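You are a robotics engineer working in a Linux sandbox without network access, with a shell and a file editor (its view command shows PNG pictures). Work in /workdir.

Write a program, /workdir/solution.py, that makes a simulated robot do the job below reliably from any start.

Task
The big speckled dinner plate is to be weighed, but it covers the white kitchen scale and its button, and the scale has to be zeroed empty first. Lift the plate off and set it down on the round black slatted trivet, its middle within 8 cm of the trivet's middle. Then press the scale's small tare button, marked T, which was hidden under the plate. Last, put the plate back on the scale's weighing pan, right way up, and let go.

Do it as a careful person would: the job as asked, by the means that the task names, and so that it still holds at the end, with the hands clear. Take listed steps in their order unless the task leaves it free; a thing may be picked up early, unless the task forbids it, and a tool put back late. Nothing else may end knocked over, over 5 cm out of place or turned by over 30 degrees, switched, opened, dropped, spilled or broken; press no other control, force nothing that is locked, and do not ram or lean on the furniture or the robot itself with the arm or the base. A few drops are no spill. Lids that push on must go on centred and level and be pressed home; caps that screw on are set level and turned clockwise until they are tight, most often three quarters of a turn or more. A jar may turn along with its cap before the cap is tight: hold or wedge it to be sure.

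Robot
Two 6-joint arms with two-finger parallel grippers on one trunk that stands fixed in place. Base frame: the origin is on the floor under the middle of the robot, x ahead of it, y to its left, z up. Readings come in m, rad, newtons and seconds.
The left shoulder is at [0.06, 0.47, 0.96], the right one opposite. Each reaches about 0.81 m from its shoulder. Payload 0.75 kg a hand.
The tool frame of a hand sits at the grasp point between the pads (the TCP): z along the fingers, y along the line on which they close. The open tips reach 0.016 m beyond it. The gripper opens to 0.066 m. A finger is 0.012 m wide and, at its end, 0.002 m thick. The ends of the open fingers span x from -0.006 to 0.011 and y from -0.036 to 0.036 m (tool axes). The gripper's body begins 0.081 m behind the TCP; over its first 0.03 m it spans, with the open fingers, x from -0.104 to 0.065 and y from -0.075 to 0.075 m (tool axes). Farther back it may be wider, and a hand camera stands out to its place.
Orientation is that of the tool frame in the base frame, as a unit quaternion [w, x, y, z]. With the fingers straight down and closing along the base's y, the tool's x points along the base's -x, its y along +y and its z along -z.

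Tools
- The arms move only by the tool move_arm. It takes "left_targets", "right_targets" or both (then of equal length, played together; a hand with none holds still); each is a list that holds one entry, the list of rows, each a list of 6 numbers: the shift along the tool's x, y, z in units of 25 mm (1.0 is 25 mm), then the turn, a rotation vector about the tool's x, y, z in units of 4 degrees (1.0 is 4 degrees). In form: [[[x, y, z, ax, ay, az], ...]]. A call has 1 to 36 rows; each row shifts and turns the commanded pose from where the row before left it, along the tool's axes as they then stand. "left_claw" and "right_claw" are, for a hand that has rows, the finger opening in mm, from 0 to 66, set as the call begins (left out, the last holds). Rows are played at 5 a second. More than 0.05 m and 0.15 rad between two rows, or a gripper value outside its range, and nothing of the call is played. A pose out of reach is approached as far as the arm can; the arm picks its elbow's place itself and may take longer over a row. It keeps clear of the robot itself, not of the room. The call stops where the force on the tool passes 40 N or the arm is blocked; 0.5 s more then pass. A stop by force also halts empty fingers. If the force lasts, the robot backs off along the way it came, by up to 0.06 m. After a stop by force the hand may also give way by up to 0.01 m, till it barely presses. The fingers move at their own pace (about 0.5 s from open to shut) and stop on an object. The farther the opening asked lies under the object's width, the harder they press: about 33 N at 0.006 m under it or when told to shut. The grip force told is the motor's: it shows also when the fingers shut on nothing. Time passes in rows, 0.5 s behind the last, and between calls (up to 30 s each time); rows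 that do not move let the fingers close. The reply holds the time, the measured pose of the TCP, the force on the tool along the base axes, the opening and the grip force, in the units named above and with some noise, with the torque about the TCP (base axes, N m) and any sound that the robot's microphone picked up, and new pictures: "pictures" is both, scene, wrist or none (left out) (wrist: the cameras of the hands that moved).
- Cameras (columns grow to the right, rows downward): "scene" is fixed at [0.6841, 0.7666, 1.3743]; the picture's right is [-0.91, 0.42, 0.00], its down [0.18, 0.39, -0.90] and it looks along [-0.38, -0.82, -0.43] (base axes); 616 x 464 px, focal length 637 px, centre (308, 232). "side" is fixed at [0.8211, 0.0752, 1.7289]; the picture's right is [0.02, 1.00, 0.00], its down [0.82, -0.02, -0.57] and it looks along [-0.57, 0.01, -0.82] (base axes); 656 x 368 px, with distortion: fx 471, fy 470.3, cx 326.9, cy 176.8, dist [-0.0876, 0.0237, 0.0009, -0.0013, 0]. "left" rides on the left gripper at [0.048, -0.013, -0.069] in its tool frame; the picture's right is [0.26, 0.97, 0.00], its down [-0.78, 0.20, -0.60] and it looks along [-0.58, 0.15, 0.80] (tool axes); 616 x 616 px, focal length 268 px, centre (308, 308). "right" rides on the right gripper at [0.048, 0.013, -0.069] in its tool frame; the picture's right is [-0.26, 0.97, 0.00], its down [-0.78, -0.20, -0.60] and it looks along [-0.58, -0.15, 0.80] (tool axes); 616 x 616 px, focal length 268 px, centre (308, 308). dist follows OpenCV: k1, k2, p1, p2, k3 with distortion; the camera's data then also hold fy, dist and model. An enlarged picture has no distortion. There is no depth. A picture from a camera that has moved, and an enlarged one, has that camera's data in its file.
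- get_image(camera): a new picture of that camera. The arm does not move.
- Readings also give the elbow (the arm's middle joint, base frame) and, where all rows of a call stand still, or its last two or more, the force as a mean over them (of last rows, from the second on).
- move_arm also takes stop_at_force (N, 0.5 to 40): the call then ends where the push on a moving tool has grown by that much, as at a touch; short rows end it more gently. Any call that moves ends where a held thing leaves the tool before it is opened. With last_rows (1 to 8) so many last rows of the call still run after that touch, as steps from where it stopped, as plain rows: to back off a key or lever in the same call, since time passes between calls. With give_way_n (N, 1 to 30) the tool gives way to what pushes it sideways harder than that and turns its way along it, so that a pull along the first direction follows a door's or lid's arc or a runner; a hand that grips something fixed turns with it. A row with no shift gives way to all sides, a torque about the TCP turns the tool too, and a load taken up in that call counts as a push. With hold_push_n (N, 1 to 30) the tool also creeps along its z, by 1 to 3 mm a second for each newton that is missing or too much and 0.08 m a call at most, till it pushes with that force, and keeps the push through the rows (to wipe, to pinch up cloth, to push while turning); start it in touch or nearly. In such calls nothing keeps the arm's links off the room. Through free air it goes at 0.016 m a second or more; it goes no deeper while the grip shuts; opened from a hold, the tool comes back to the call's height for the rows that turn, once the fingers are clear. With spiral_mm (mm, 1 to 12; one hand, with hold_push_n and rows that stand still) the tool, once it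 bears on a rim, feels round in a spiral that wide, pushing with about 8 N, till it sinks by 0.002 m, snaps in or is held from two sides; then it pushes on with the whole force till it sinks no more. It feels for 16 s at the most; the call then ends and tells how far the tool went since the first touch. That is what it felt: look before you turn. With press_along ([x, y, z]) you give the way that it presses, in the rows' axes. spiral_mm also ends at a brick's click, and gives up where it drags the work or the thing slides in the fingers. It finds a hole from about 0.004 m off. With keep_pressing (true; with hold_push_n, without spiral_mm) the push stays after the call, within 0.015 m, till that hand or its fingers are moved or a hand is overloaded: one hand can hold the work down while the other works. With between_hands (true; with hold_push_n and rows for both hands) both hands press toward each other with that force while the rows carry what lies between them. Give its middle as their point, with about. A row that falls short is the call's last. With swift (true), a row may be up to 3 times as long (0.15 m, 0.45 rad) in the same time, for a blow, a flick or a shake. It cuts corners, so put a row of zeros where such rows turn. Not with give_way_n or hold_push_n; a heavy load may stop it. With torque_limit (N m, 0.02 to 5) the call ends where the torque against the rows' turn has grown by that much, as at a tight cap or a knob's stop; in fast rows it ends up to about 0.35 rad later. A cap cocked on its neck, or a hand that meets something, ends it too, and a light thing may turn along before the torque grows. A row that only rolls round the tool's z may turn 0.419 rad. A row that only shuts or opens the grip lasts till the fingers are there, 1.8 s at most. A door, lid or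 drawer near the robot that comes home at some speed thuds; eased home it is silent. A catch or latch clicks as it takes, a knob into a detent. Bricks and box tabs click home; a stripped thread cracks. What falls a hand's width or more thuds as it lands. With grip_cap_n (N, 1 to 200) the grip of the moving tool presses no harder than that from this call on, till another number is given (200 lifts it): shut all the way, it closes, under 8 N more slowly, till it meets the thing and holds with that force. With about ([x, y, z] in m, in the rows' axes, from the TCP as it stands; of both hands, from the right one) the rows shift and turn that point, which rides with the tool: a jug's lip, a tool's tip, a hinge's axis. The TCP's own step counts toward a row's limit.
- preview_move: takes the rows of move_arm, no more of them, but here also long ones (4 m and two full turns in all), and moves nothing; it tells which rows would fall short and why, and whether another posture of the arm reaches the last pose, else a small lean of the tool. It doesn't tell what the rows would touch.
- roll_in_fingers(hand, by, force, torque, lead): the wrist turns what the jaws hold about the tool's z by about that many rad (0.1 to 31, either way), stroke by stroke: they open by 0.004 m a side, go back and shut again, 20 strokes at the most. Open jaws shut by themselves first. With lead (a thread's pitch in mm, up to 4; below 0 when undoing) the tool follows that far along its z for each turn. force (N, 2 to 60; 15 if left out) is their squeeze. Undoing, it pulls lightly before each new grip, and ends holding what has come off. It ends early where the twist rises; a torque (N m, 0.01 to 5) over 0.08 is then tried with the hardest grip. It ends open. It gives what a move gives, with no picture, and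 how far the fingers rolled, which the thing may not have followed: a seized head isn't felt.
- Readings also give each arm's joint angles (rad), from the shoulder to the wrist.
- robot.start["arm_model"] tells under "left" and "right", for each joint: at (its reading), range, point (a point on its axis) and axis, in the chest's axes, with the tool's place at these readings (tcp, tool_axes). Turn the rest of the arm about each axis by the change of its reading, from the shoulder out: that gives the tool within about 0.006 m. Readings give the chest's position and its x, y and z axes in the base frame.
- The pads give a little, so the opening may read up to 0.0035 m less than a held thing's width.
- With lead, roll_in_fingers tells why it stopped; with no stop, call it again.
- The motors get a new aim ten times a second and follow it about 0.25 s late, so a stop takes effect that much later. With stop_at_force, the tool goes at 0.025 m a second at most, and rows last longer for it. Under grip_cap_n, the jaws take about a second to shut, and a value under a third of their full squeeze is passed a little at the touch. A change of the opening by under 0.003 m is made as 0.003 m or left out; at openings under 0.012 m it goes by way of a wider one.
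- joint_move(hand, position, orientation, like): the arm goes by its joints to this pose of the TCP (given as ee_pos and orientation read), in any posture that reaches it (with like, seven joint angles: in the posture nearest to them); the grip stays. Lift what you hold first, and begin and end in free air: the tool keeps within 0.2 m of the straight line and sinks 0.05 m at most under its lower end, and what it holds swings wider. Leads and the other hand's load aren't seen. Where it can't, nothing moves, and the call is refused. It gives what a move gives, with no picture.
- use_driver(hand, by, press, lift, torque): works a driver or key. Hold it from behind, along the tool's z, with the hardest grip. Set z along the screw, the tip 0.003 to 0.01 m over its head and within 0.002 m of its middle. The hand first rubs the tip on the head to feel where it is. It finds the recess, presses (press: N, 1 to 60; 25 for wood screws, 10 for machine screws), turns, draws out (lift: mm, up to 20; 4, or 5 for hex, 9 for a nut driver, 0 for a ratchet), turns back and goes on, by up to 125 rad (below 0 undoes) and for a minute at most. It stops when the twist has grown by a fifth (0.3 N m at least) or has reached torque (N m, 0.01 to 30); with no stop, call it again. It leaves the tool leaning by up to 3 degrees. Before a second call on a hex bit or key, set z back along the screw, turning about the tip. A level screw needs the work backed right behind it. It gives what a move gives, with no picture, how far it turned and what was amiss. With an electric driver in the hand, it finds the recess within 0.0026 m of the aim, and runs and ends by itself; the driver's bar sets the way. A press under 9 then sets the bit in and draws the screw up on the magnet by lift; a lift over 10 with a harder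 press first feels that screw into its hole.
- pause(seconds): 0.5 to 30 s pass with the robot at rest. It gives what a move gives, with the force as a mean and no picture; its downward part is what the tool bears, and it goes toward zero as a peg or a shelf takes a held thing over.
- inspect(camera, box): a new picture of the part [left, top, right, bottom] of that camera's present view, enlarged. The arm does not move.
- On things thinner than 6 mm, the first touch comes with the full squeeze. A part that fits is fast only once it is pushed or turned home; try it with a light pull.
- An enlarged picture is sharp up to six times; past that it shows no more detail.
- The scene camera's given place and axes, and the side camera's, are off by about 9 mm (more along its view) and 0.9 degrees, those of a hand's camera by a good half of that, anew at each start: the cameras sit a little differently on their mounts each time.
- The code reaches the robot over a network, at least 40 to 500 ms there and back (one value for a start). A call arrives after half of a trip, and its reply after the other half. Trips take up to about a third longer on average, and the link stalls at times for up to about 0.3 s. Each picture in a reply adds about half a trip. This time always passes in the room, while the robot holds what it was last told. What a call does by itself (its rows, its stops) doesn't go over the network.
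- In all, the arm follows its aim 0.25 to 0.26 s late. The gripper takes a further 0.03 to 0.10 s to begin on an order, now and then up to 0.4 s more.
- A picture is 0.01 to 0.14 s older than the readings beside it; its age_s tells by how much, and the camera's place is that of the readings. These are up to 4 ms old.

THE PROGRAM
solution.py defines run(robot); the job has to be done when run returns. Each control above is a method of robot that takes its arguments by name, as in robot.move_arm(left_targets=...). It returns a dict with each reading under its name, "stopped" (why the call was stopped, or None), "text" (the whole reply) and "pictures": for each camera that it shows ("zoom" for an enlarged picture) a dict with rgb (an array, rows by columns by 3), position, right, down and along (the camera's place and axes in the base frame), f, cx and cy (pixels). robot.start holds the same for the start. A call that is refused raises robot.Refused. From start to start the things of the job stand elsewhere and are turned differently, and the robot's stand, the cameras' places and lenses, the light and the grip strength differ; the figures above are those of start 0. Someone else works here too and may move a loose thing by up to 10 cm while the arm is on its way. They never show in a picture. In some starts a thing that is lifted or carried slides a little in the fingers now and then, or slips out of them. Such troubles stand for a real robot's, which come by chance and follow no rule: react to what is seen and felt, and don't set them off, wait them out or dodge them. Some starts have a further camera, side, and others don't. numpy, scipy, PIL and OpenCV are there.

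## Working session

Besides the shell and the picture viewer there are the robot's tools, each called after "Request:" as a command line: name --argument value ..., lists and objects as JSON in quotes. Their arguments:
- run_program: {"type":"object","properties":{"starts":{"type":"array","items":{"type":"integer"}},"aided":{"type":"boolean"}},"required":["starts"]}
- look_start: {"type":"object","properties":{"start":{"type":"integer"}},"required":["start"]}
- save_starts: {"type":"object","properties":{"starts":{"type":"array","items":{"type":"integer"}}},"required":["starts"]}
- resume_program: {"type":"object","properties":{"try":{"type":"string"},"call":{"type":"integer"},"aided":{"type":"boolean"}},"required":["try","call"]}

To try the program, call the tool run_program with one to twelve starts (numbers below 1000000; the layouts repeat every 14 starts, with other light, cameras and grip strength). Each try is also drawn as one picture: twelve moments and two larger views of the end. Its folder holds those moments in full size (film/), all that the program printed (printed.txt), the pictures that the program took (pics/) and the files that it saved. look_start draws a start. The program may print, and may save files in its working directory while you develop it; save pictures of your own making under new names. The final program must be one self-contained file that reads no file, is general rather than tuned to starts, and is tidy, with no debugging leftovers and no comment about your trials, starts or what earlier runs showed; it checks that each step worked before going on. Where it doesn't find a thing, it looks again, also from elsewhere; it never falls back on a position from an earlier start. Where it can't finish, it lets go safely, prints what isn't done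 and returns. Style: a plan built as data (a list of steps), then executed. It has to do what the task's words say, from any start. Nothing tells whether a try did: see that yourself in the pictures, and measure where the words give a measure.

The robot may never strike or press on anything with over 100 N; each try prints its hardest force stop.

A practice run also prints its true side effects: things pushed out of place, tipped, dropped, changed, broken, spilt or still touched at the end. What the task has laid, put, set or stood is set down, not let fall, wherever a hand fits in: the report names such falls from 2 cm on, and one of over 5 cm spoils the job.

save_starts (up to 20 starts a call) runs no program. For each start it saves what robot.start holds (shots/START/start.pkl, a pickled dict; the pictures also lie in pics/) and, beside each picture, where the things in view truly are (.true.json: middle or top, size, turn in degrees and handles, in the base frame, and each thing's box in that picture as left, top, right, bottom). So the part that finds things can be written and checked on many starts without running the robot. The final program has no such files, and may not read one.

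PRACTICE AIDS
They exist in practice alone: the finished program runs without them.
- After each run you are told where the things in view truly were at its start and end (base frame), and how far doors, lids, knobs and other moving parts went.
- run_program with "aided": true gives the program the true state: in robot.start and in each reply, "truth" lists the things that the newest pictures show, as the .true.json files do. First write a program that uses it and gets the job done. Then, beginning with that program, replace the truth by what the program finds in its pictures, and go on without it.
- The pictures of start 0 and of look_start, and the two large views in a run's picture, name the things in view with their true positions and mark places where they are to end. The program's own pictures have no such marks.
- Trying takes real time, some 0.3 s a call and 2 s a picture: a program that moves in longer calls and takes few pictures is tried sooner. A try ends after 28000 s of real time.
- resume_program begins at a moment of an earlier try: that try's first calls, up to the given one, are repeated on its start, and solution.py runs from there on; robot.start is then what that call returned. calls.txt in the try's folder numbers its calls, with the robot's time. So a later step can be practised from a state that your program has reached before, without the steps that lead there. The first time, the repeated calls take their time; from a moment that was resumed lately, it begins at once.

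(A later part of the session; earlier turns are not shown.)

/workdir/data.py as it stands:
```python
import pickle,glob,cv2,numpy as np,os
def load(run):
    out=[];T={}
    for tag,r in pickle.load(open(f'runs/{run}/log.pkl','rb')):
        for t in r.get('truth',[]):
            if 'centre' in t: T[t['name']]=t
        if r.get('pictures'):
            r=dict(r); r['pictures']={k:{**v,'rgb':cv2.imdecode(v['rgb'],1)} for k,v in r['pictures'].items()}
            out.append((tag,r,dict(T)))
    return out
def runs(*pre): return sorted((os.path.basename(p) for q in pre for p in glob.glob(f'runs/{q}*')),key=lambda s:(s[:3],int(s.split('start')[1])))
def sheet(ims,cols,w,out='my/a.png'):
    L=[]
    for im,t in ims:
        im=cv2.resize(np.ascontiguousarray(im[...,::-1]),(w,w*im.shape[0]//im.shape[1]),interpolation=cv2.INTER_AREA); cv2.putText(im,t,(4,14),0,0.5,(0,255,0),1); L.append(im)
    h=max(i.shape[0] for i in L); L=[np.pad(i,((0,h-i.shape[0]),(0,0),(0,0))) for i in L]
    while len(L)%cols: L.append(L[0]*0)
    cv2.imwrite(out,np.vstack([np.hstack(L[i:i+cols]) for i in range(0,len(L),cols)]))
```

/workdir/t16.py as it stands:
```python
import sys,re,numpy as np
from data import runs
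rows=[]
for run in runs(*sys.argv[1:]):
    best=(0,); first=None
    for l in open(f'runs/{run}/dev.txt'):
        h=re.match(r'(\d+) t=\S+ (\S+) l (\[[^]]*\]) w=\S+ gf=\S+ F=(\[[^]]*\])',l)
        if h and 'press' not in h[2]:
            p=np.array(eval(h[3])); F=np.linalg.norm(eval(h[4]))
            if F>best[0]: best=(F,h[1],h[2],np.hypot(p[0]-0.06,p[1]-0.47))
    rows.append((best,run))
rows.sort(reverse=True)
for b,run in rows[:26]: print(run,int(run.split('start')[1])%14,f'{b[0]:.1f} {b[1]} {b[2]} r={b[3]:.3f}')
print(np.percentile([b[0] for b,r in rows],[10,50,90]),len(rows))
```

Request:
run_program --starts '[3001,3002,3003,3004,3005,3006,3007,3008,3009,3010,3011,3012]' --aided true

```text
start 3001: the program ran to its end; ended at 112 s after 114 calls; force stops 0; side effects: none; picture: runs/023_start3001/film.png
truly, at the start (base frame, m): dinner plate middle [0.399, 0.205, 0.939], turned -90.0 degrees; trivet top [0.39, 0.004, 0.928], turned -87.0 degrees; kitchen scale tare button middle [0.335, 0.15, 0.929], slid to -0.0 (shut 0.0, open 0.002); kitchen scale pan top [0.439, 0.205, 0.928], turned -90.0 degrees; kitchen scale middle [0.421, 0.205, 0.919], turned -90.0 degrees; serving plate middle [0.63, 0.275, 0.92], turned -90.0 degrees; trivet middle [0.39, 0.004, 0.919], turned -87.0 degrees; chilli seed bowl middle [0.59, -0.5, 0.929], turned -90.0 degrees; teaspoon middle [0.64, 0.445, 0.917], turned -10.0 degrees; garlic bulb middle [0.6, 0.585, 0.947], turned -70.0 degrees; tablespoon middle [0.575, -0.335, 0.919], turned 82.0 degrees; sauce bowl middle [0.615, 0.035, 0.944], turned -90.0 degrees; steel skimmer middle [0.558, -0.815, 1.103], turned -142.0 degrees; steel kadai middle [0.622, -0.76, 1.076], turned -89.0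 degrees
truly, at the end (base frame, m): dinner plate middle [0.437, 0.203, 0.939], turned -84.0 degrees; trivet top [0.39, 0.004, 0.928], turned -87.0 degrees; kitchen scale tare button middle [0.336, 0.15, 0.929], slid to -0.0 (shut 0.0, open 0.002); kitchen scale pan top [0.44, 0.205, 0.928], turned -90.0 degrees; kitchen scale middle [0.422, 0.205, 0.919], turned -90.0 degrees; trivet middle [0.39, 0.004, 0.919], turned -87.0 degrees; serving plate middle [0.63, 0.275, 0.92], turned -90.0 degrees; tablespoon middle [0.575, -0.335, 0.919], turned 82.0 degrees; sauce bowl middle [0.615, 0.035, 0.944], turned -90.0 degrees
truly, parts that move: kitchen scale tare button slides from 0 (shut) to 2 (open) mm: -0 at the start, -0 to 2 on the way, -0 at the end; right pan cupboard door turns from 0 (shut) to 108 (open) degrees: 0 at the start, 0 to 0 on the way, 0 at the end; top drawer unit drawer slides from 0 (shut) to 475 (open) mm: 0 at the start, 0 to 0 on the way, 0 at the end
Done: the plate is back on the zeroed scale.

start 3002: the program ran to its end; ended at 126 s after 117 calls; force stops 0; side effects: none; picture: runs/023_start3002/film.png
truly, at the start (base frame, m): dinner plate middle [0.399, 0.055, 0.939], turned -90.0 degrees; trivet top [0.395, -0.168, 0.928], turned 14.0 degrees; kitchen scale tare button middle [0.335, 0.0, 0.929], slid to -0.0 (shut 0.0, open 0.002); kitchen scale pan top [0.439, 0.055, 0.928], turned -90.0 degrees; trivet middle [0.395, -0.168, 0.919], turned 14.0 degrees; kitchen scale middle [0.421, 0.055, 0.919], turned -90.0 degrees; sauce bowl middle [0.615, -0.115, 0.944], turned -90.0 degrees; serving plate middle [0.63, 0.125, 0.92], turned -90.0 degrees
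truly, at the end (base frame, m): dinner plate middle [0.433, 0.054, 0.939], turned -83.0 degrees; trivet top [0.395, -0.168, 0.928], turned 14.0 degrees; kitchen scale tare button middle [0.335, 0.0, 0.929], slid to -0.0 (shut 0.0, open 0.002); kitchen scale pan top [0.439, 0.055, 0.928], turned -90.0 degrees; kitchen scale middle [0.421, 0.055, 0.919], turned -90.0 degrees; trivet middle [0.395, -0.168, 0.919], turned 14.0 degrees; sauce bowl middle [0.615, -0.115, 0.944], turned -90.0 degrees; serving plate middle [0.63, 0.125, 0.92], turned -90.0 degrees
truly, parts that move: kitchen scale tare button slides from 0 (shut) to 2 (open) mm: -0 at the start, -0 to 2 on the way, -0 at the end; right pan cupboard door turns from 0 (shut) to 108 (open) degrees: 0 at the start, 0 to 0 on the way, 0 at the end; top drawer unit drawer slides from 0 (shut) to 475 (open) mm: 0 at the start, 0 to 0 on the way, 0 at the end
Done: the plate is back on the zeroed scale.

start 3003: the program ran to its end; ended at 120 s after 117 calls; force stops 0; side effects: none; picture: runs/023_start3003/film.png
truly, at the start (base frame, m): dinner plate middle [0.449, 0.205, 0.939], turned -90.0 degrees; trivet top [0.438, -0.067, 0.928], turned 25.0 degrees; kitchen scale pan top [0.489, 0.205, 0.928], turned -90.0 degrees; kitchen scale middle [0.471, 0.205, 0.919], turned -90.0 degrees; trivet middle [0.438, -0.067, 0.919], turned 25.0 degrees; chilli seed bowl middle [0.64, -0.5, 0.929], turned -90.0 degrees; front left burner knob middle [0.522, -0.772, 0.954], turned to 0.0 degrees (shut 0.0, open 170.0); tablespoon middle [0.625, -0.335, 0.919], turned 82.0 degrees
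truly, at the end (base frame, m): dinner plate middle [0.484, 0.207, 0.939], turned -86.0 degrees; trivet top [0.438, -0.067, 0.928], turned 25.0 degrees; kitchen scale tare button middle [0.385, 0.15, 0.929], slid to -0.0 (shut 0.0, open 0.002); kitchen scale pan top [0.489, 0.205, 0.928], turned -90.0 degrees; kitchen scale middle [0.471, 0.205, 0.919], turned -90.0 degrees; trivet middle [0.438, -0.067, 0.919], turned 25.0 degrees; serving plate middle [0.68, 0.275, 0.92], turned -90.0 degrees; sauce bowl middle [0.665, 0.035, 0.944], turned -90.0 degrees; tablespoon middle [0.625, -0.335, 0.919], turned 82.0 degrees
truly, parts that move: front left burner knob turns from 0 (shut) to 170 (open) degrees: 0 at the start, 0 to 0 on the way, 0 at the end; kitchen scale tare button slides from 0 (shut) to 2 (open) mm: -0 at the start, -0 to 2 on the way, -0 at the end; right pan cupboard door turns from 0 (shut) to 108 (open) degrees: 0 at the start, 0 to 0 on the way, 0 at the end; top drawer unit drawer slides from 0 (shut) to 475 (open) mm: 0 at the start, 0 to 0 on the way, 0 at the end
Done: the plate is back on the zeroed scale.

start 3004: the program ran to its end; ended at 118 s after 117 calls; force stops 0; side effects: none; picture: runs/023_start3004/film.png
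truly, at the start (base frame, m): dinner plate middle [0.449, 0.205, 0.939], turned -90.0 degrees; trivet top [0.456, -0.066, 0.928], turned -100.0 degrees; kitchen scale pan top [0.489, 0.205, 0.928], turned -90.0 degrees; kitchen scale middle [0.471, 0.205, 0.919], turned -90.0 degrees; trivet middle [0.456, -0.066, 0.919], turned -100.0 degrees; serving plate middle [0.68, 0.275, 0.92], turned -90.0 degrees; chilli seed bowl middle [0.64, -0.5, 0.929], turned -90.0 degrees; sauce bowl middle [0.665, 0.035, 0.944], turned -90.0 degrees; front left burner knob middle [0.522, -0.772, 0.954], turned to 0.0 degrees (shut 0.0, open 170.0); tablespoon middle [0.625, -0.335, 0.919], turned 82.0 degrees
truly, at the end (base frame, m): dinner plate middle [0.491, 0.202, 0.939], turned -89.0 degrees; trivet top [0.456, -0.066, 0.928], turned -99.0 degrees; kitchen scale tare button middle [0.385, 0.15, 0.929], slid to -0.0 (shut 0.0, open 0.002); kitchen scale pan top [0.489, 0.205, 0.928], turned -90.0 degrees; kitchen scale middle [0.471, 0.205, 0.919], turned -90.0 degrees; trivet middle [0.456, -0.066, 0.919], turned -99.0 degrees; serving plate middle [0.68, 0.275, 0.92], turned -90.0 degrees; sauce bowl middle [0.665, 0.035, 0.944], turned -90.0 degrees; tablespoon middle [0.625, -0.335, 0.919], turned 82.0 degrees
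truly, parts that move: front left burner knob turns from 0 (shut) to 170 (open) degrees: 0 at the start, 0 to 0 on the way, 0 at the end; kitchen scale tare button slides from 0 (shut) to 2 (open) mm: -0 at the start, -0 to 2 on the way, -0 at the end; right pan cupboard door turns from 0 (shut) to 108 (open) degrees: 0 at the start, 0 to 0 on the way, 0 at the end; top drawer unit drawer slides from 0 (shut) to 475 (open) mm: 0 at the start, 0 to 0 on the way, 0 at the end; second drawer unit drawer slides from 0 (shut) to 475 (open) mm: 0 at the start, 0 to 0 on the way, 0 at the end
Done: the plate is back on the zeroed scale.

start 3005: the program ran to its end; ended at 129 s after 114 calls; force stops 0; side effects: none; picture: runs/023_start3005/film.png
truly, at the start (base frame, m): dinner plate middle [0.399, 0.205, 0.939], turned -90.0 degrees; trivet top [0.377, -0.042, 0.928], turned 127.0 degrees; kitchen scale tare button middle [0.335, 0.15, 0.929], slid to -0.0 (shut 0.0, open 0.002); kitchen scale pan top [0.439, 0.205, 0.928], turned -90.0 degrees; kitchen scale middle [0.421, 0.205, 0.919], turned -90.0 degrees; serving plate middle [0.63, 0.275, 0.92], turned -90.0 degrees; trivet middle [0.377, -0.042, 0.919], turned 127.0 degrees; chilli seed bowl middle [0.59, -0.5, 0.929], turned -90.0 degrees; sauce bowl middle [0.615, 0.035, 0.944], turned -90.0 degrees; front left burner knob middle [0.472, -0.772, 0.954], turned to 0.0 degrees (shut 0.0, open 170.0); tablespoon middle [0.575, -0.335, 0.919], turned 82.0 degrees; teaspoon middle [0.64, 0.445, 0.917], turned -10.0 degrees; steel skimmer middle [0.558, -0.815, 1.103], turned -142.0 degrees; steel kadai middle [0.622, -0.76, 1.076], turned -89.0 degrees; garlic bulb middle [0.6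, 0.585, 0.947], turned -70.0 degrees
truly, at the end (base frame, m): dinner plate middle [0.434, 0.201, 0.939], turned -86.0 degrees; trivet top [0.377, -0.042, 0.928], turned 127.0 degrees; kitchen scale tare button middle [0.335, 0.15, 0.929], slid to -0.0 (shut 0.0, open 0.002); kitchen scale pan top [0.439, 0.205, 0.928], turned -90.0 degrees; kitchen scale middle [0.421, 0.205, 0.919], turned -90.0 degrees; trivet middle [0.377, -0.042, 0.919], turned 127.0 degrees; serving plate middle [0.63, 0.275, 0.92], turned -90.0 degrees; tablespoon middle [0.575, -0.335, 0.919], turned 82.0 degrees; sauce bowl middle [0.615, 0.035, 0.944], turned -90.0 degrees
truly, parts that move: kitchen scale tare button slides from 0 (shut) to 2 (open) mm: -0 at the start, -0 to 2 on the way, -0 at the end; front left burner knob turns from 0 (shut) to 170 (open) degrees: 0 at the start, 0 to 0 on the way, 0 at the end; right pan cupboard door turns from 0 (shut) to 108 (open) degrees: 0 at the start, 0 to 0 on the way, 0 at the end; top drawer unit drawer slides from 0 (shut) to 475 (open) mm: 0 at the start, 0 to 0 on the way, 0 at the end
Done: the plate is back on the zeroed scale.

start 3006: the program ran to its end; ended at 131 s after 115 calls; force stops 0; side effects: none; picture: runs/023_start3006/film.png
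truly, at the start (base frame, m): dinner plate middle [0.399, 0.205, 0.939], turned -90.0 degrees; trivet top [0.343, -0.052, 0.928], turned -93.0 degrees; kitchen scale pan top [0.439, 0.205, 0.928], turned -90.0 degrees; kitchen scale middle [0.421, 0.205, 0.919], turned -90.0 degrees; serving plate middle [0.63, 0.275, 0.92], turned -90.0 degrees; trivet middle [0.343, -0.052, 0.919], turned -93.0 degrees; chilli seed bowl middle [0.59, -0.5, 0.929], turned -90.0 degrees; front left burner knob middle [0.472, -0.772, 0.954], turned to 0.0 degrees (shut 0.0, open 170.0); tablespoon middle [0.575, -0.335, 0.919], turned 82.0 degrees; sauce bowl middle [0.615, 0.035, 0.944], turned -90.0 degrees; teaspoon middle [0.64, 0.445, 0.917], turned -10.0 degrees; steel skimmer middle [0.558, -0.815, 1.103], turned -142.0 degrees; steel kadai middle [0.622, -0.76, 1.076], turned -89.0 degrees
truly, at the end (base frame, m): dinner plate middle [0.432, 0.207, 0.939], turned -85.0 degrees; trivet top [0.343, -0.052, 0.928], turned -93.0 degrees; kitchen scale tare button middle [0.335, 0.15, 0.929], slid to -0.0 (shut 0.0, open 0.002); kitchen scale pan top [0.439, 0.205, 0.928], turned -90.0 degrees; kitchen scale middle [0.421, 0.205, 0.919], turned -90.0 degrees; trivet middle [0.343, -0.052, 0.919], turned -93.0 degrees; serving plate middle [0.63, 0.275, 0.92], turned -90.0 degrees; tablespoon middle [0.575, -0.335, 0.919], turned 82.0 degrees; sauce bowl middle [0.615, 0.035, 0.944], turned -90.0 degrees
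truly, parts that move: front left burner knob turns from 0 (shut) to 170 (open) degrees: 0 at the start, 0 to 0 on the way, 0 at the end; kitchen scale tare button slides from 0 (shut) to 2 (open) mm: -0 at the start, -0 to 2 on the way, -0 at the end; right pan cupboard door turns from 0 (shut) to 108 (open) degrees: 0 at the start, 0 to 0 on the way, 0 at the end; top drawer unit drawer slides from 0 (shut) to 475 (open) mm: 0 at the start, 0 to 0 on the way, 0 at the end
Done: the plate is back on the zeroed scale.

start 3007: the program ran to its end; ended at 145 s after 114 calls; force stops 0; side effects: none; picture: runs/023_start3007/film.png
truly, at the start (base frame, m): dinner plate middle [0.449, 0.205, 0.939], turned -90.0 degrees; trivet top [0.424, -0.015, 0.928], turned 93.0 degrees; kitchen scale tare button middle [0.385, 0.15, 0.929], slid to -0.0 (shut 0.0, open 0.002); kitchen scale pan top [0.489, 0.205, 0.928], turned -90.0 degrees; trivet middle [0.424, -0.015, 0.919], turned 93.0 degrees; kitchen scale middle [0.471, 0.205, 0.919], turned -90.0 degrees; serving plate middle [0.68, 0.275, 0.92], turned -90.0 degrees; teaspoon middle [0.69, 0.445, 0.917], turned -10.0 degrees; garlic bulb middle [0.65, 0.585, 0.947], turned -70.0 degrees; sauce bowl middle [0.665, 0.035, 0.944], turned -90.0 degrees
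truly, at the end (base frame, m): dinner plate middle [0.484, 0.206, 0.939], turned -83.0 degrees; trivet top [0.424, -0.015, 0.928], turned 93.0 degrees; kitchen scale tare button middle [0.385, 0.15, 0.929], slid to -0.0 (shut 0.0, open 0.002); kitchen scale pan top [0.489, 0.205, 0.928], turned -90.0 degrees; kitchen scale middle [0.471, 0.205, 0.919], turned -90.0 degrees; trivet middle [0.424, -0.015, 0.919], turned 93.0 degrees; serving plate middle [0.68, 0.275, 0.92], turned -90.0 degrees; sauce bowl middle [0.665, 0.035, 0.944], turned -90.0 degrees; tablespoon middle [0.625, -0.335, 0.919], turned 82.0 degrees
truly, parts that move: kitchen scale tare button slides from 0 (shut) to 2 (open) mm: -0 at the start, -0 to 2 on the way, -0 at the end; right pan cupboard door turns from 0 (shut) to 108 (open) degrees: 0 at the start, 0 to 0 on the way, 0 at the end; top drawer unit drawer slides from 0 (shut) to 475 (open) mm: 0 at the start, 0 to 0 on the way, 0 at the end
Done: the plate is back on the zeroed scale.

start 3008: the program ran to its end; ended at 140 s after 126 calls; force stops 0; side effects: none; picture: runs/023_start3008/film.png
truly, at the start (base frame, m): dinner plate middle [0.499, 0.205, 0.939], turned -90.0 degrees; trivet top [0.48, -0.214, 0.928], turned -70.0 degrees; kitchen scale tare button middle [0.435, 0.15, 0.929], slid to -0.0 (shut 0.0, open 0.002); kitchen scale pan top [0.539, 0.205, 0.928], turned -90.0 degrees; kitchen scale middle [0.521, 0.205, 0.919], turned -90.0 degrees; trivet middle [0.48, -0.214, 0.919], turned -70.0 degrees
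truly, at the end (base frame, m): dinner plate middle [0.535, 0.199, 0.939], turned -89.0 degrees; trivet top [0.48, -0.214, 0.928], turned -70.0 degrees; kitchen scale tare button middle [0.435, 0.15, 0.929], slid to -0.0 (shut 0.0, open 0.002); kitchen scale pan top [0.539, 0.205, 0.928], turned -90.0 degrees; kitchen scale middle [0.521, 0.205, 0.919], turned -90.0 degrees; trivet middle [0.48, -0.214, 0.919], turned -70.0 degrees; serving plate middle [0.73, 0.275, 0.92], turned -90.0 degrees; sauce bowl middle [0.715, 0.035, 0.944], turned -90.0 degrees
truly, parts that move: kitchen scale tare button slides from 0 (shut) to 2 (open) mm: -0 at the start, -0 to 2 on the way, -0 at the end; right pan cupboard door turns from 0 (shut) to 108 (open) degrees: 0 at the start, 0 to 0 on the way, 0 at the end; top drawer unit drawer slides from 0 (shut) to 475 (open) mm: 0 at the start, 0 to 0 on the way, 0 at the end; second drawer unit drawer slides from 0 (shut) to 475 (open) mm: 0 at the start, 0 to 0 on the way, 0 at the end
Done: the plate is back on the zeroed scale.

start 3009: the program ran to its end; ended at 129 s after 121 calls; force stops 0; side effects: none; picture: runs/023_start3009/film.png
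truly, at the start (base frame, m): dinner plate middle [0.449, 0.205, 0.939], turned -90.0 degrees; trivet top [0.429, -0.111, 0.928], turned -174.0 degrees; kitchen scale pan top [0.489, 0.205, 0.928], turned -90.0 degrees; kitchen scale middle [0.471, 0.205, 0.919], turned -90.0 degrees; chilli seed bowl middle [0.64, -0.5, 0.929], turned -90.0 degrees; serving plate middle [0.68, 0.275, 0.92], turned -90.0 degrees; front left burner knob middle [0.522, -0.772, 0.954], turned to 0.0 degrees (shut 0.0, open 170.0); tablespoon middle [0.625, -0.335, 0.919], turned 82.0 degrees; trivet middle [0.429, -0.111, 0.919], turned -174.0 degrees
truly, at the end (base frame, m): dinner plate middle [0.484, 0.2, 0.939], turned -85.0 degrees; trivet top [0.429, -0.111, 0.928], turned -174.0 degrees; kitchen scale tare button middle [0.385, 0.15, 0.929], slid to -0.0 (shut 0.0, open 0.002); kitchen scale pan top [0.489, 0.205, 0.928], turned -90.0 degrees; kitchen scale middle [0.471, 0.205, 0.919], turned -90.0 degrees; trivet middle [0.429, -0.111, 0.919], turned -174.0 degrees; serving plate middle [0.68, 0.275, 0.92], turned -90.0 degrees; sauce bowl middle [0.665, 0.035, 0.944], turned -90.0 degrees; tablespoon middle [0.625, -0.335, 0.919], turned 82.0 degrees
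truly, parts that move: front left burner knob turns from 0 (shut) to 170 (open) degrees: 0 at the start, 0 to 0 on the way, 0 at the end; kitchen scale tare button slides from 0 (shut) to 2 (open) mm: -0 at the start, -0 to 2 on the way, -0 at the end; right pan cupboard door turns from 0 (shut) to 108 (open) degrees: 0 at the start, 0 to 0 on the way, 0 at the end; top drawer unit drawer slides from 0 (shut) to 475 (open) mm: 0 at the start, 0 to 0 on the way, 0 at the end; second drawer unit drawer slides from 0 (shut) to 475 (open) mm: 0 at the start, 0 to 0 on the way, 0 at the end
Done: the plate is back on the zeroed scale.

start 3010: the program ran to its end; ended at 160 s after 124 calls; force stops 0; side effects: none; picture: runs/023_start3010/film.png
truly, at the start (base frame, m): dinner plate middle [0.449, 0.255, 0.939], turned -90.0 degrees; trivet top [0.446, -0.076, 0.928], turned -36.0 degrees; kitchen scale tare button middle [0.385, 0.2, 0.929], slid to -0.0 (shut 0.0, open 0.002); kitchen scale pan top [0.489, 0.255, 0.928], turned -90.0 degrees; trivet middle [0.446, -0.076, 0.919], turned -36.0 degrees; kitchen scale middle [0.471, 0.255, 0.919], turned -90.0 degrees; serving plate middle [0.68, 0.325, 0.92], turned -90.0 degrees; sauce bowl middle [0.665, 0.085, 0.944], turned -90.0 degrees; tablespoon middle [0.625, -0.285, 0.919], turned 82.0 degrees
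truly, at the end (base frame, m): dinner plate middle [0.484, 0.257, 0.939], turned -84.0 degrees; trivet top [0.446, -0.076, 0.928], turned -36.0 degrees; kitchen scale tare button middle [0.385, 0.2, 0.929], slid to -0.0 (shut 0.0, open 0.002); kitchen scale pan top [0.489, 0.255, 0.928], turned -90.0 degrees; kitchen scale middle [0.471, 0.255, 0.919], turned -90.0 degrees; trivet middle [0.446, -0.076, 0.919], turned -36.0 degrees; serving plate middle [0.68, 0.325, 0.92], turned -90.0 degrees; sauce bowl middle [0.665, 0.085, 0.944], turned -90.0 degrees; tablespoon middle [0.625, -0.285, 0.919], turned 82.0 degrees
truly, parts that move: kitchen scale tare button slides from 0 (shut) to 2 (open) mm: -0 at the start, -0 to 2 on the way, -0 at the end; right pan cupboard door turns from 0 (shut) to 108 (open) degrees: 0 at the start, 0 to 0 on the way, 0 at the end; top drawer unit drawer slides from 0 (shut) to 475 (open) mm: 0 at the start, 0 to 0 on the way, 0 at the end; second drawer unit drawer slides from 0 (shut) to 475 (open) mm: 0 at the start, 0 to 0 on the way, 0 at the end
Done: the plate is back on the zeroed scale.

start 3011: the program ran to its end; ended at 122 s after 116 calls; force stops 0; side effects: none; picture: runs/023_start3011/film.png
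truly, at the start (base frame, m): dinner plate middle [0.449, 0.205, 0.939], turned -90.0 degrees; trivet top [0.394, -0.056, 0.928], turned 11.0 degrees; kitchen scale pan top [0.489, 0.205, 0.928], turned -90.0 degrees; kitchen scale middle [0.471, 0.205, 0.919], turned -90.0 degrees; trivet middle [0.394, -0.056, 0.919], turned 11.0 degrees; serving plate middle [0.68, 0.275, 0.92], turned -90.0 degrees; chilli seed bowl middle [0.64, -0.5, 0.929], turned -90.0 degrees; front left burner knob middle [0.522, -0.772, 0.954], turned to 0.0 degrees (shut 0.0, open 170.0); tablespoon middle [0.625, -0.335, 0.919], turned 82.0 degrees
truly, at the end (base frame, m): dinner plate middle [0.484, 0.204, 0.939], turned -86.0 degrees; trivet top [0.394, -0.056, 0.928], turned 11.0 degrees; kitchen scale tare button middle [0.385, 0.15, 0.929], slid to -0.0 (shut 0.0, open 0.002); kitchen scale pan top [0.489, 0.205, 0.928], turned -90.0 degrees; kitchen scale middle [0.471, 0.205, 0.919], turned -90.0 degrees; trivet middle [0.394, -0.056, 0.919], turned 11.0 degrees; serving plate middle [0.68, 0.275, 0.92], turned -90.0 degrees; sauce bowl middle [0.665, 0.035, 0.944], turned -90.0 degrees; tablespoon middle [0.625, -0.335, 0.919], turned 82.0 degrees
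truly, parts that move: front left burner knob turns from 0 (shut) to 170 (open) degrees: 0 at the start, 0 to 0 on the way, 0 at the end; kitchen scale tare button slides from 0 (shut) to 2 (open) mm: -0 at the start, -0 to 2 on the way, -0 at the end; right pan cupboard door turns from 0 (shut) to 108 (open) degrees: 0 at the start, 0 to 0 on the way, 0 at the end; top drawer unit drawer slides from 0 (shut) to 475 (open) mm: 0 at the start, 0 to 0 on the way, 0 at the end
Done: the plate is back on the zeroed scale.

start 3012: the program ran to its end; ended at 115 s after 117 calls; force stops 0; side effects: none; picture: runs/023_start3012/film.png
truly, at the start (base frame, m): dinner plate middle [0.449, 0.255, 0.939], turned -90.0 degrees; trivet top [0.409, -0.025, 0.928], turned -114.0 degrees; kitchen scale pan top [0.489, 0.255, 0.928], turned -90.0 degrees; kitchen scale middle [0.471, 0.255, 0.919], turned -90.0 degrees; trivet middle [0.409, -0.025, 0.919], turned -114.0 degrees; front left burner knob middle [0.522, -0.722, 0.954], turned to 0.0 degrees (shut 0.0, open 170.0); chilli seed bowl middle [0.64, -0.45, 0.929], turned -90.0 degrees; serving plate middle [0.68, 0.325, 0.92], turned -90.0 degrees; steel skimmer middle [0.608, -0.765, 1.103], turned -142.0 degrees
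truly, at the end (base frame, m): dinner plate middle [0.489, 0.252, 0.939], turned -88.0 degrees; trivet top [0.409, -0.025, 0.928], turned -114.0 degrees; kitchen scale tare button middle [0.388, 0.2, 0.929], slid to -0.0 (shut 0.0, open 0.002); kitchen scale pan top [0.492, 0.255, 0.928], turned -90.0 degrees; kitchen scale middle [0.474, 0.255, 0.919], turned -90.0 degrees; trivet middle [0.409, -0.025, 0.919], turned -114.0 degrees; serving plate middle [0.68, 0.325, 0.92], turned -90.0 degrees; sauce bowl middle [0.665, 0.085, 0.944], turned -90.0 degrees; tablespoon middle [0.625, -0.285, 0.919], turned 82.0 degrees
truly, parts that move: front left burner knob turns from 0 (shut) to 170 (open) degrees: 0 at the start, 0 to 0 on the way, 0 at the end; kitchen scale tare button slides from 0 (shut) to 2 (open) mm: -0 at the start, -0 to 2 on the way, -0 at the end; right pan cupboard door turns from 0 (shut) to 108 (open) degrees: 0 at the start, 0 to 0 on the way, 0 at the end; top drawer unit drawer slides from 0 (shut) to 475 (open) mm: 0 at the start, 0 to 0 on the way, 0 at the end; second drawer unit drawer slides from 0 (shut) to 475 (open) mm: 0 at the start, 0 to 0 on the way, 0 at the end
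Done: the plate is back on the zeroed scale.
```

```bash
cd /workdir && python rep.py 023 | cut -c1-300; python t16.py 023 | head -3
```

```text
023_start3001 n=114 gf=34 tilt=13 z=0.978 
023_start3002 n=117 gf=32 tilt=8 z=0.975 
023_start3003 n=117 gf=24 tilt=12 z=0.972 
023_start3004 n=117 gf=33 tilt=8 z=0.976 
023_start3005 n=114 gf=33 tilt=9 z=0.974 
023_start3006 n=115 gf=22 tilt=12 z=0.971 
023_start3007 n=114 gf=34 tilt=11 z=0.979 
023_start3008 n=126 gf=33 tilt=8 z=0.977 
023_start3009 n=121 gf=23 tilt=15 z=0.974 
023_start3010 n=123 gf=34 tilt=7 z=0.976 97:slid+7
023_start3011 n=116 gf=34 tilt=8 z=0.977 
023_start3012 n=117 gf=32 tilt=10 z=0.976 26:lift_plate:scale[3, 0, 0]+0
023_start3008 12 26.4 88 lift_plate r=0.688
023_start3002 6 25.9 85 lift_plate r=0.629
023_start3009 13 24.2 86 lift_plate r=0.580
```

```bash
cd /workdir && ls && cat build.sh && wc -l src/*.py && cat src/a_head.py src/b_geom.py
```

```text
build.sh
calib0.py
data.py
devlib.py
exp.py
exp2.py
exp_full.py
fingerfit.py
jerr.py
jerr2.py
kin.py
lg.sh
m.py
mont.py
my
pics
rep.py
runs
shots
show.py
shown.py
slides.py
solution.py
src
src_bak1
start0
summ.py
t1.py
t10.py
t11.py
t12.py
t13.py
t14.py
t15.py
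t16.py
t17.py
t18.py
t19.py
t2.py
t20.py
t21.py
t3.py
t4.py
t5.py
t6.py
t7.py
t8.py
t9.py
t_plate.py
vis0.py
vt.py
#!/bin/bash
# build.sh final | dev [extra files]
cd /workdir
cat src/a_head.py src/b_geom.py src/c_vision.py src/d_arm.py src/e_job.py > solution.py
if [ "$1" = dev ]; then shift; cat "$@" src/z_dev.py >> solution.py; fi
python -c "import ast;ast.parse(open('solution.py').read())"
   37 src/a_head.py
   61 src/b_geom.py
  190 src/c_vision.py
  169 src/d_arm.py
  384 src/e_job.py
   16 src/x_drop.py
   20 src/x_look.py
   22 src/x_map.py
   55 src/z_dev.py
  954 total
"""Weigh the dinner plate: plate to the trivet, press tare, plate back onto the scale.

The left hand does the work. The right hand stays above the counter and lends its camera as an
observer. Lengths are in metres; a thing's pose is [x, y, z, tilt about x, tilt about y, yaw].
"""
from collections import namedtuple
from contextlib import suppress
from functools import partial

import cv2
import numpy as np
from scipy.ndimage import map_coordinates
from scipy.spatial.transform import Rotation

# Sizes of the things.
COUNTER_Z = 0.910
SUPPORT_Z = 0.928                       # top of the scale and of the trivet
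PLATE_RADIUS, FOOT_RADIUS, PLATE_HEIGHT = 0.114, 0.060, 0.020
RIM_Z = SUPPORT_Z + PLATE_HEIGHT
TRIVET_RADIUS, SLAT_PITCH, BAR_WIDTH = 0.088, 0.020, 0.009
SCALE_HALF, SCALE_CORNER = np.array([0.110, 0.085]), 0.015
PAN_ON_SCALE = np.array([0.018, 0.0, 0.0])
BUTTON_ON_SCALE, BUTTON_RADIUS = np.array([-0.086, -0.055, 0.003]), 0.009
UP = np.array([0.0, 0.0, 1.0])

Step = namedtuple("Step", "aim actions check")


class Trouble(Exception):
    """A step did not do what it should."""


def require(condition, complaint):
    if not condition:
        raise Trouble(complaint)


# ---------------------------------------------------------------- geometry

def unit(v):
    return v / np.linalg.norm(v, axis=-1, keepdims=True)


def turn(rotvec):
    return Rotation.from_rotvec(rotvec).as_matrix()


def rotvec(matrix):
    return Rotation.from_matrix(matrix).as_rotvec()


def heading(yaw):
    return np.array([np.cos(yaw), np.sin(yaw), 0.0])


def placed(pose, points):
    """Points of a thing, given in its own axes, in the base frame."""
    return pose[:3] + points @ (turn([pose[3], pose[4], 0]) @ turn(UP * pose[5])).T


def level(x, y, z, yaw=0.0):
    return np.array([x, y, z, 0.0, 0.0, yaw])


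def tilt_of(pose):
    return np.degrees(np.hypot(pose[3], pose[4]))


def gap(a, b):
    return np.hypot(a[0] - b[0], a[1] - b[1])


def direction(start, end):
    return np.r_[end[0] - start[0], end[1] - start[1], 0] / gap(start, end)


def span(reach, step):
    return np.arange(-reach, reach + step / 2, step)


def grid(*axes):
    return np.stack(np.meshgrid(*axes, indexing="ij"), -1).reshape(-1, len(axes))


CIRCLE = np.array([heading(a) for a in np.linspace(0, 2 * np.pi, 120, endpoint=False)])
RIM = CIRCLE * PLATE_RADIUS


def scale_outline():
    half = np.append(SCALE_HALF, 1.0)
    box = CIRCLE / np.max(abs(CIRCLE) / half, axis=1, keepdims=True)
    core = np.clip(box, SCALE_CORNER - half, half - SCALE_CORNER)
    return core + SCALE_CORNER * unit(box - core)


SCALE_OUTLINE = scale_outline()
```

```bash
cd /workdir && cat src/c_vision.py
```

```text
# ---------------------------------------------------------------- seeing

class View:
    """A picture with the camera that took it."""

    def __init__(self, picture):
        self.rgb = picture["rgb"].astype(np.float32)
        self.position = np.array(picture["position"], float)
        self.axes = turn(rotvec(np.column_stack([picture[k] for k in ("right", "down", "along")])))
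        self.focal = picture["f"]
        self.centre = np.array([picture["cx"], picture["cy"]]) - 0.5
        self.gray = cv2.GaussianBlur(cv2.cvtColor(self.rgb, cv2.COLOR_RGB2GRAY), (0, 0), 0.8)
        self.white = np.percentile(self.gray, 98)

    def project(self, points):
        local = (points - self.position) @ self.axes
        return local[..., :2] / np.maximum(local[..., 2:], 1e-3) * self.focal + self.centre

    def at(self, image, points):
        return sample(image, self.project(points))


def sample(image, pixels):
    """Values of the image at these pixels, nan outside it."""
    return map_coordinates(image, [pixels[..., 1], pixels[..., 0]], order=1, cval=np.nan)


def best_apart(poses, scores, count, apart=0.03):
    """The best-scoring poses, no two of them close together."""
    picked, scores = [], scores.copy()
    while len(picked) < count and scores.max() > 0:
        picked.append(poses[scores.argmax()])
        scores[np.linalg.norm(poses[:, :2] - picked[-1][:2], axis=1) < apart] = 0
    return picked


def search_white(view, outline, centres, turns, count):
    """Rough poses at which the outline is white inside and darker outside."""
    poses, scores = [], []
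    for angles in turns:
        ring = placed(np.r_[0, 0, 0, angles], outline[::3])
        inner = view.at(view.gray, centres[:, None] + 0.88 * ring)
        outer = view.at(view.gray, centres[:, None] + 1.12 * ring)
        core = view.at(view.gray, centres[:, None] + 0.45 * ring[::5])
        edge = np.clip(np.nan_to_num(inner - outer) / (0.25 * view.white), 0, 1)
        scores.append((edge * (inner > 0.6 * view.white)).mean(1) * (core > 0.6 * view.white).mean(1))
        poses.append(np.column_stack([centres, np.tile(angles, (len(centres), 1))]))
    return best_apart(np.vstack(poses), np.concatenate(scores), count)


def fit_outline(view, outline, start, leeway, reaches):
    """Fit a white thing's outline to the edges near it. Gives the pose and the share on an edge.

    The leeway says how far each part of the pose may differ from the start; the reaches are in pixels.
    """
    pose, stiffness = np.array(start, float), np.diag(np.array(leeway) ** -2.0)
    for reach in reaches:
        pixels = view.project(placed(pose, outline))
        normals = unit((np.roll(pixels, -1, 0) - np.roll(pixels, 1, 0)) @ [[0, -1], [1, 0]])
        normals *= np.sign(np.sum(normals * (pixels - pixels.mean(0))))
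        steps = span(reach + 1, 0.25)
        values = sample(view.gray, pixels[:, None] + normals[:, None] * steps[:, None])
        drops = np.nan_to_num(values[:, :-8] - values[:, 8:]) * (values[:, :-8] > 0.45 * view.white)
        strong = drops > np.maximum(0.05 * view.white, 0.35 * drops.max(1, keepdims=True))
        peaks = strong[:, 1:-1] & (drops[:, 1:-1] >= np.maximum(drops[:, :-2], drops[:, 2:]))
        seen = peaks.any(1)
        edges = pixels + normals * steps[peaks.argmax(1) + 5][:, None]

        def misses(p):
            return np.sum((view.project(placed(p, outline)) - edges) * normals, 1)[seen]

        for tolerance in np.geomspace(reach / 2, max(0.6, reach / 8), 6):
            miss = misses(pose)
            slopes = np.array([(misses(pose + d) - miss) / 1e-5 for d in 1e-5 * np.eye(6)])
            weighted = slopes / (1 + (miss / tolerance) ** 2) ** 2
            pose -= np.linalg.solve(weighted @ slopes.T + stiffness,
                                    weighted @ miss + stiffness @ (pose - start))
    return pose, np.sum(abs(misses(pose)) < 1.0) / len(outline)


def find_discs(view, expected, reach, rise, tilt):
    """Poses at which a white disc of the dinner plate's size fits the picture, best first.

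    They differ from the expected pose by at most reach sideways, rise in height and tilt in degrees.
    """
    centres = expected[:3] + grid(span(reach, 0.012), span(reach, 0.012), span(rise / 2, rise / 2))
    ahead = unit((expected[:3] - view.position)[:2])
    turns = [expected[3:] + np.radians(a) * np.array([-ahead[1], ahead[0], 0]) for a in (-5, 0, 5)]
    fits = [fit_outline(view, RIM, start, [0.05, 0.05, 0.03, 0.15, 0.15, 1e-3], (14, 10, 6, 3, 2))
            for start in [expected] + search_white(view, RIM, centres, turns, 6)]
    return [pose for pose, share in sorted(fits, key=lambda fit: -fit[1])
            if share > 0.4 and gap(pose, expected) < 1.5 * reach
            and abs(pose[2] - expected[2]) < rise and tilt_of(pose - expected) < tilt]


def find_plate(view, expected):
    """Pose of the plate as the working hand's camera sees it, or None."""
    return next(iter(find_discs(view, expected, 0.08, 0.05, 12)), None)


def refit_rim(view, pose, ahead):
    """The rim as seen from close by, where it is expected within about 2 cm; or None."""
    starts = [pose + np.r_[along * ahead + up * UP, 0, 0, 0]
              for along in (-0.01, 0, 0.01) for up in span(0.018, 0.006)]
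    fits = [fit_outline(view, RIM, start, [0.004] * 3 + [0.004, 0.004, 1e-3], (12, 6, 3, 2))
            for start in starts]
    pose, share = max(fits, key=lambda fit: fit[1])
    return pose if share > 0.22 else None


def find_trivet(view):
    """Middle of the trivet's top, or None: a colourless ring with slats on the reddish counter."""
    step = 0.0025
    xs, ys = np.arange(0.1, 0.8, step), np.arange(-0.55, 0.55, step)
    colour = cv2.GaussianBlur(view.rgb, (0, 0), 1.0) + 8
    redness = np.log(colour[..., 0] / colour[..., 1:].mean(2))
    top = np.nan_to_num(view.at(redness, grid(xs, ys, [SUPPORT_Z - 0.002]))).reshape(len(xs), -1)
    top = np.clip((cv2.GaussianBlur(top, (0, 0), 4) - top) / 0.03, -1, 1).astype(np.float32)
    side = span(0.1, step)
    x, y = np.meshgrid(side, side, indexing="ij")
    radius = np.hypot(x, y)
    best, best_match = None, 0.35
    for angle in np.radians(np.arange(0, 180, 5)):
        slats = (x * np.cos(angle) + y * np.sin(angle) + BAR_WIDTH / 2) % SLAT_PITCH < BAR_WIDTH
        bars = ((slats | (radius > TRIVET_RADIUS - BAR_WIDTH)) & (radius < TRIVET_RADIUS)).astype(np.float32)
        pattern = cv2.GaussianBlur(bars, (0, 0), 0.8) - cv2.GaussianBlur(bars, (0, 0), 4)
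        pattern /= abs(pattern).sum()
        _, match, _, (col, row) = cv2.minMaxLoc(cv2.matchTemplate(top, pattern, cv2.TM_CCORR))
        if match > best_match:
            best, best_match = level(xs[row] + 0.1, ys[col] + 0.1, SUPPORT_Z), match
    return best


def button_contrast(view, centres):
    """How much darker than the white round it a button at each of these places would be."""
    ring = CIRCLE[::6] * BUTTON_RADIUS
    inner = view.at(view.gray, centres[:, None] + 0.8 * ring)
    outer = view.at(view.gray, centres[:, None] + 1.25 * ring)
    return np.clip(np.nan_to_num(1 - inner / outer) * (outer > 0.4 * view.white), -0.5, 0.5).mean(1) * 2


def find_button(view, around, reach):
    """Middle of the round dark tare button near this point and at its height, or None."""
    centres = around + grid(span(reach, 0.001), span(reach, 0.001), [0])
    contrast = button_contrast(view, centres)
    if contrast.max() < 0.6:
        return None
    return centres[contrast > contrast.max() - 0.03].mean(0)


def find_scale(view, around, reach, leeway):
    """Pose of the bare scale's top, or None. Its button tells front from back."""
    centres = grid(around[0] + span(reach, 0.012), around[1] + span(reach, 0.012), [around[2]])
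    turns = [(around[3], around[4], yaw) for yaw in np.radians(np.arange(-90, 90, 10))]
    fits = [fit_outline(view, SCALE_OUTLINE, start, leeway, (16, 10, 6, 3, 2))
            for start in search_white(view, SCALE_OUTLINE, centres, turns, 4)]
    for pose, share in sorted(fits, key=lambda fit: -fit[1]):
        for pose in (pose, pose + [0, 0, 0, 0, 0, np.pi]):
            if share > 0.4 and find_button(view, placed(pose, BUTTON_ON_SCALE), 0.01) is not None:
                return pose
    return None


def camera_offset(view, position, axes, opening):
    """How far a hand's camera truly sits from its given place (tool axes), from its open fingers."""
    edges = [((5.0, 2.1, 15.5), (9.9, 12.0, -8.0), 14), ((4.3, 0.3, 16.0), (-3.6, 0.3, 16.0), 6),
             ((-5.7, 0.4, 13.7), (-14.8, 2.9, -12.0), 14)]          # a fingertip's outline, mm

    def on_both_fingers(points):
        points = points / 1000 + [0, opening / 2, 0]
        return position + np.vstack([points, points * [1, -1, 1]]) @ axes.T

    outline = on_both_fingers(np.vstack([np.linspace(a, b, n) for a, b, n in edges]))
    further = on_both_fingers(np.vstack([np.linspace(a, b, n) + 0.01 * np.subtract(b, a) for a, b, n in edges]))
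    inside = on_both_fingers(np.tile([0.0, 4.0, 2.0], (len(outline) // 2, 1)))
    pixels = view.project(outline)
    normals = unit((view.project(further) - pixels) @ [[0, -1], [1, 0]])
    normals *= np.sign(np.sum(normals * (pixels - view.project(inside)), 1))[:, None]

    def contrasts(image, offsets, width):
        pixels = view.project(outline - (offsets @ axes.T)[:, None])
        return np.nan_to_num(sample(image, pixels + width * normals) - sample(image, pixels - width * normals))

    rough = grid(*[span(0.016, 0.001)] * 3)
    contrast = contrasts(cv2.GaussianBlur(np.log(view.gray + 15), (0, 0), 1.5), rough, 2.5)
    fine = rough[np.clip(contrast, -0.3, 0.6).mean(1).argmax()] + grid(*[span(0.0012, 0.0002)] * 3)
    contrast = contrasts(view.gray, fine, 1.2)
    return fine[(contrast / (abs(contrast).max(0) + 10)).mean(1).argmax()]
```

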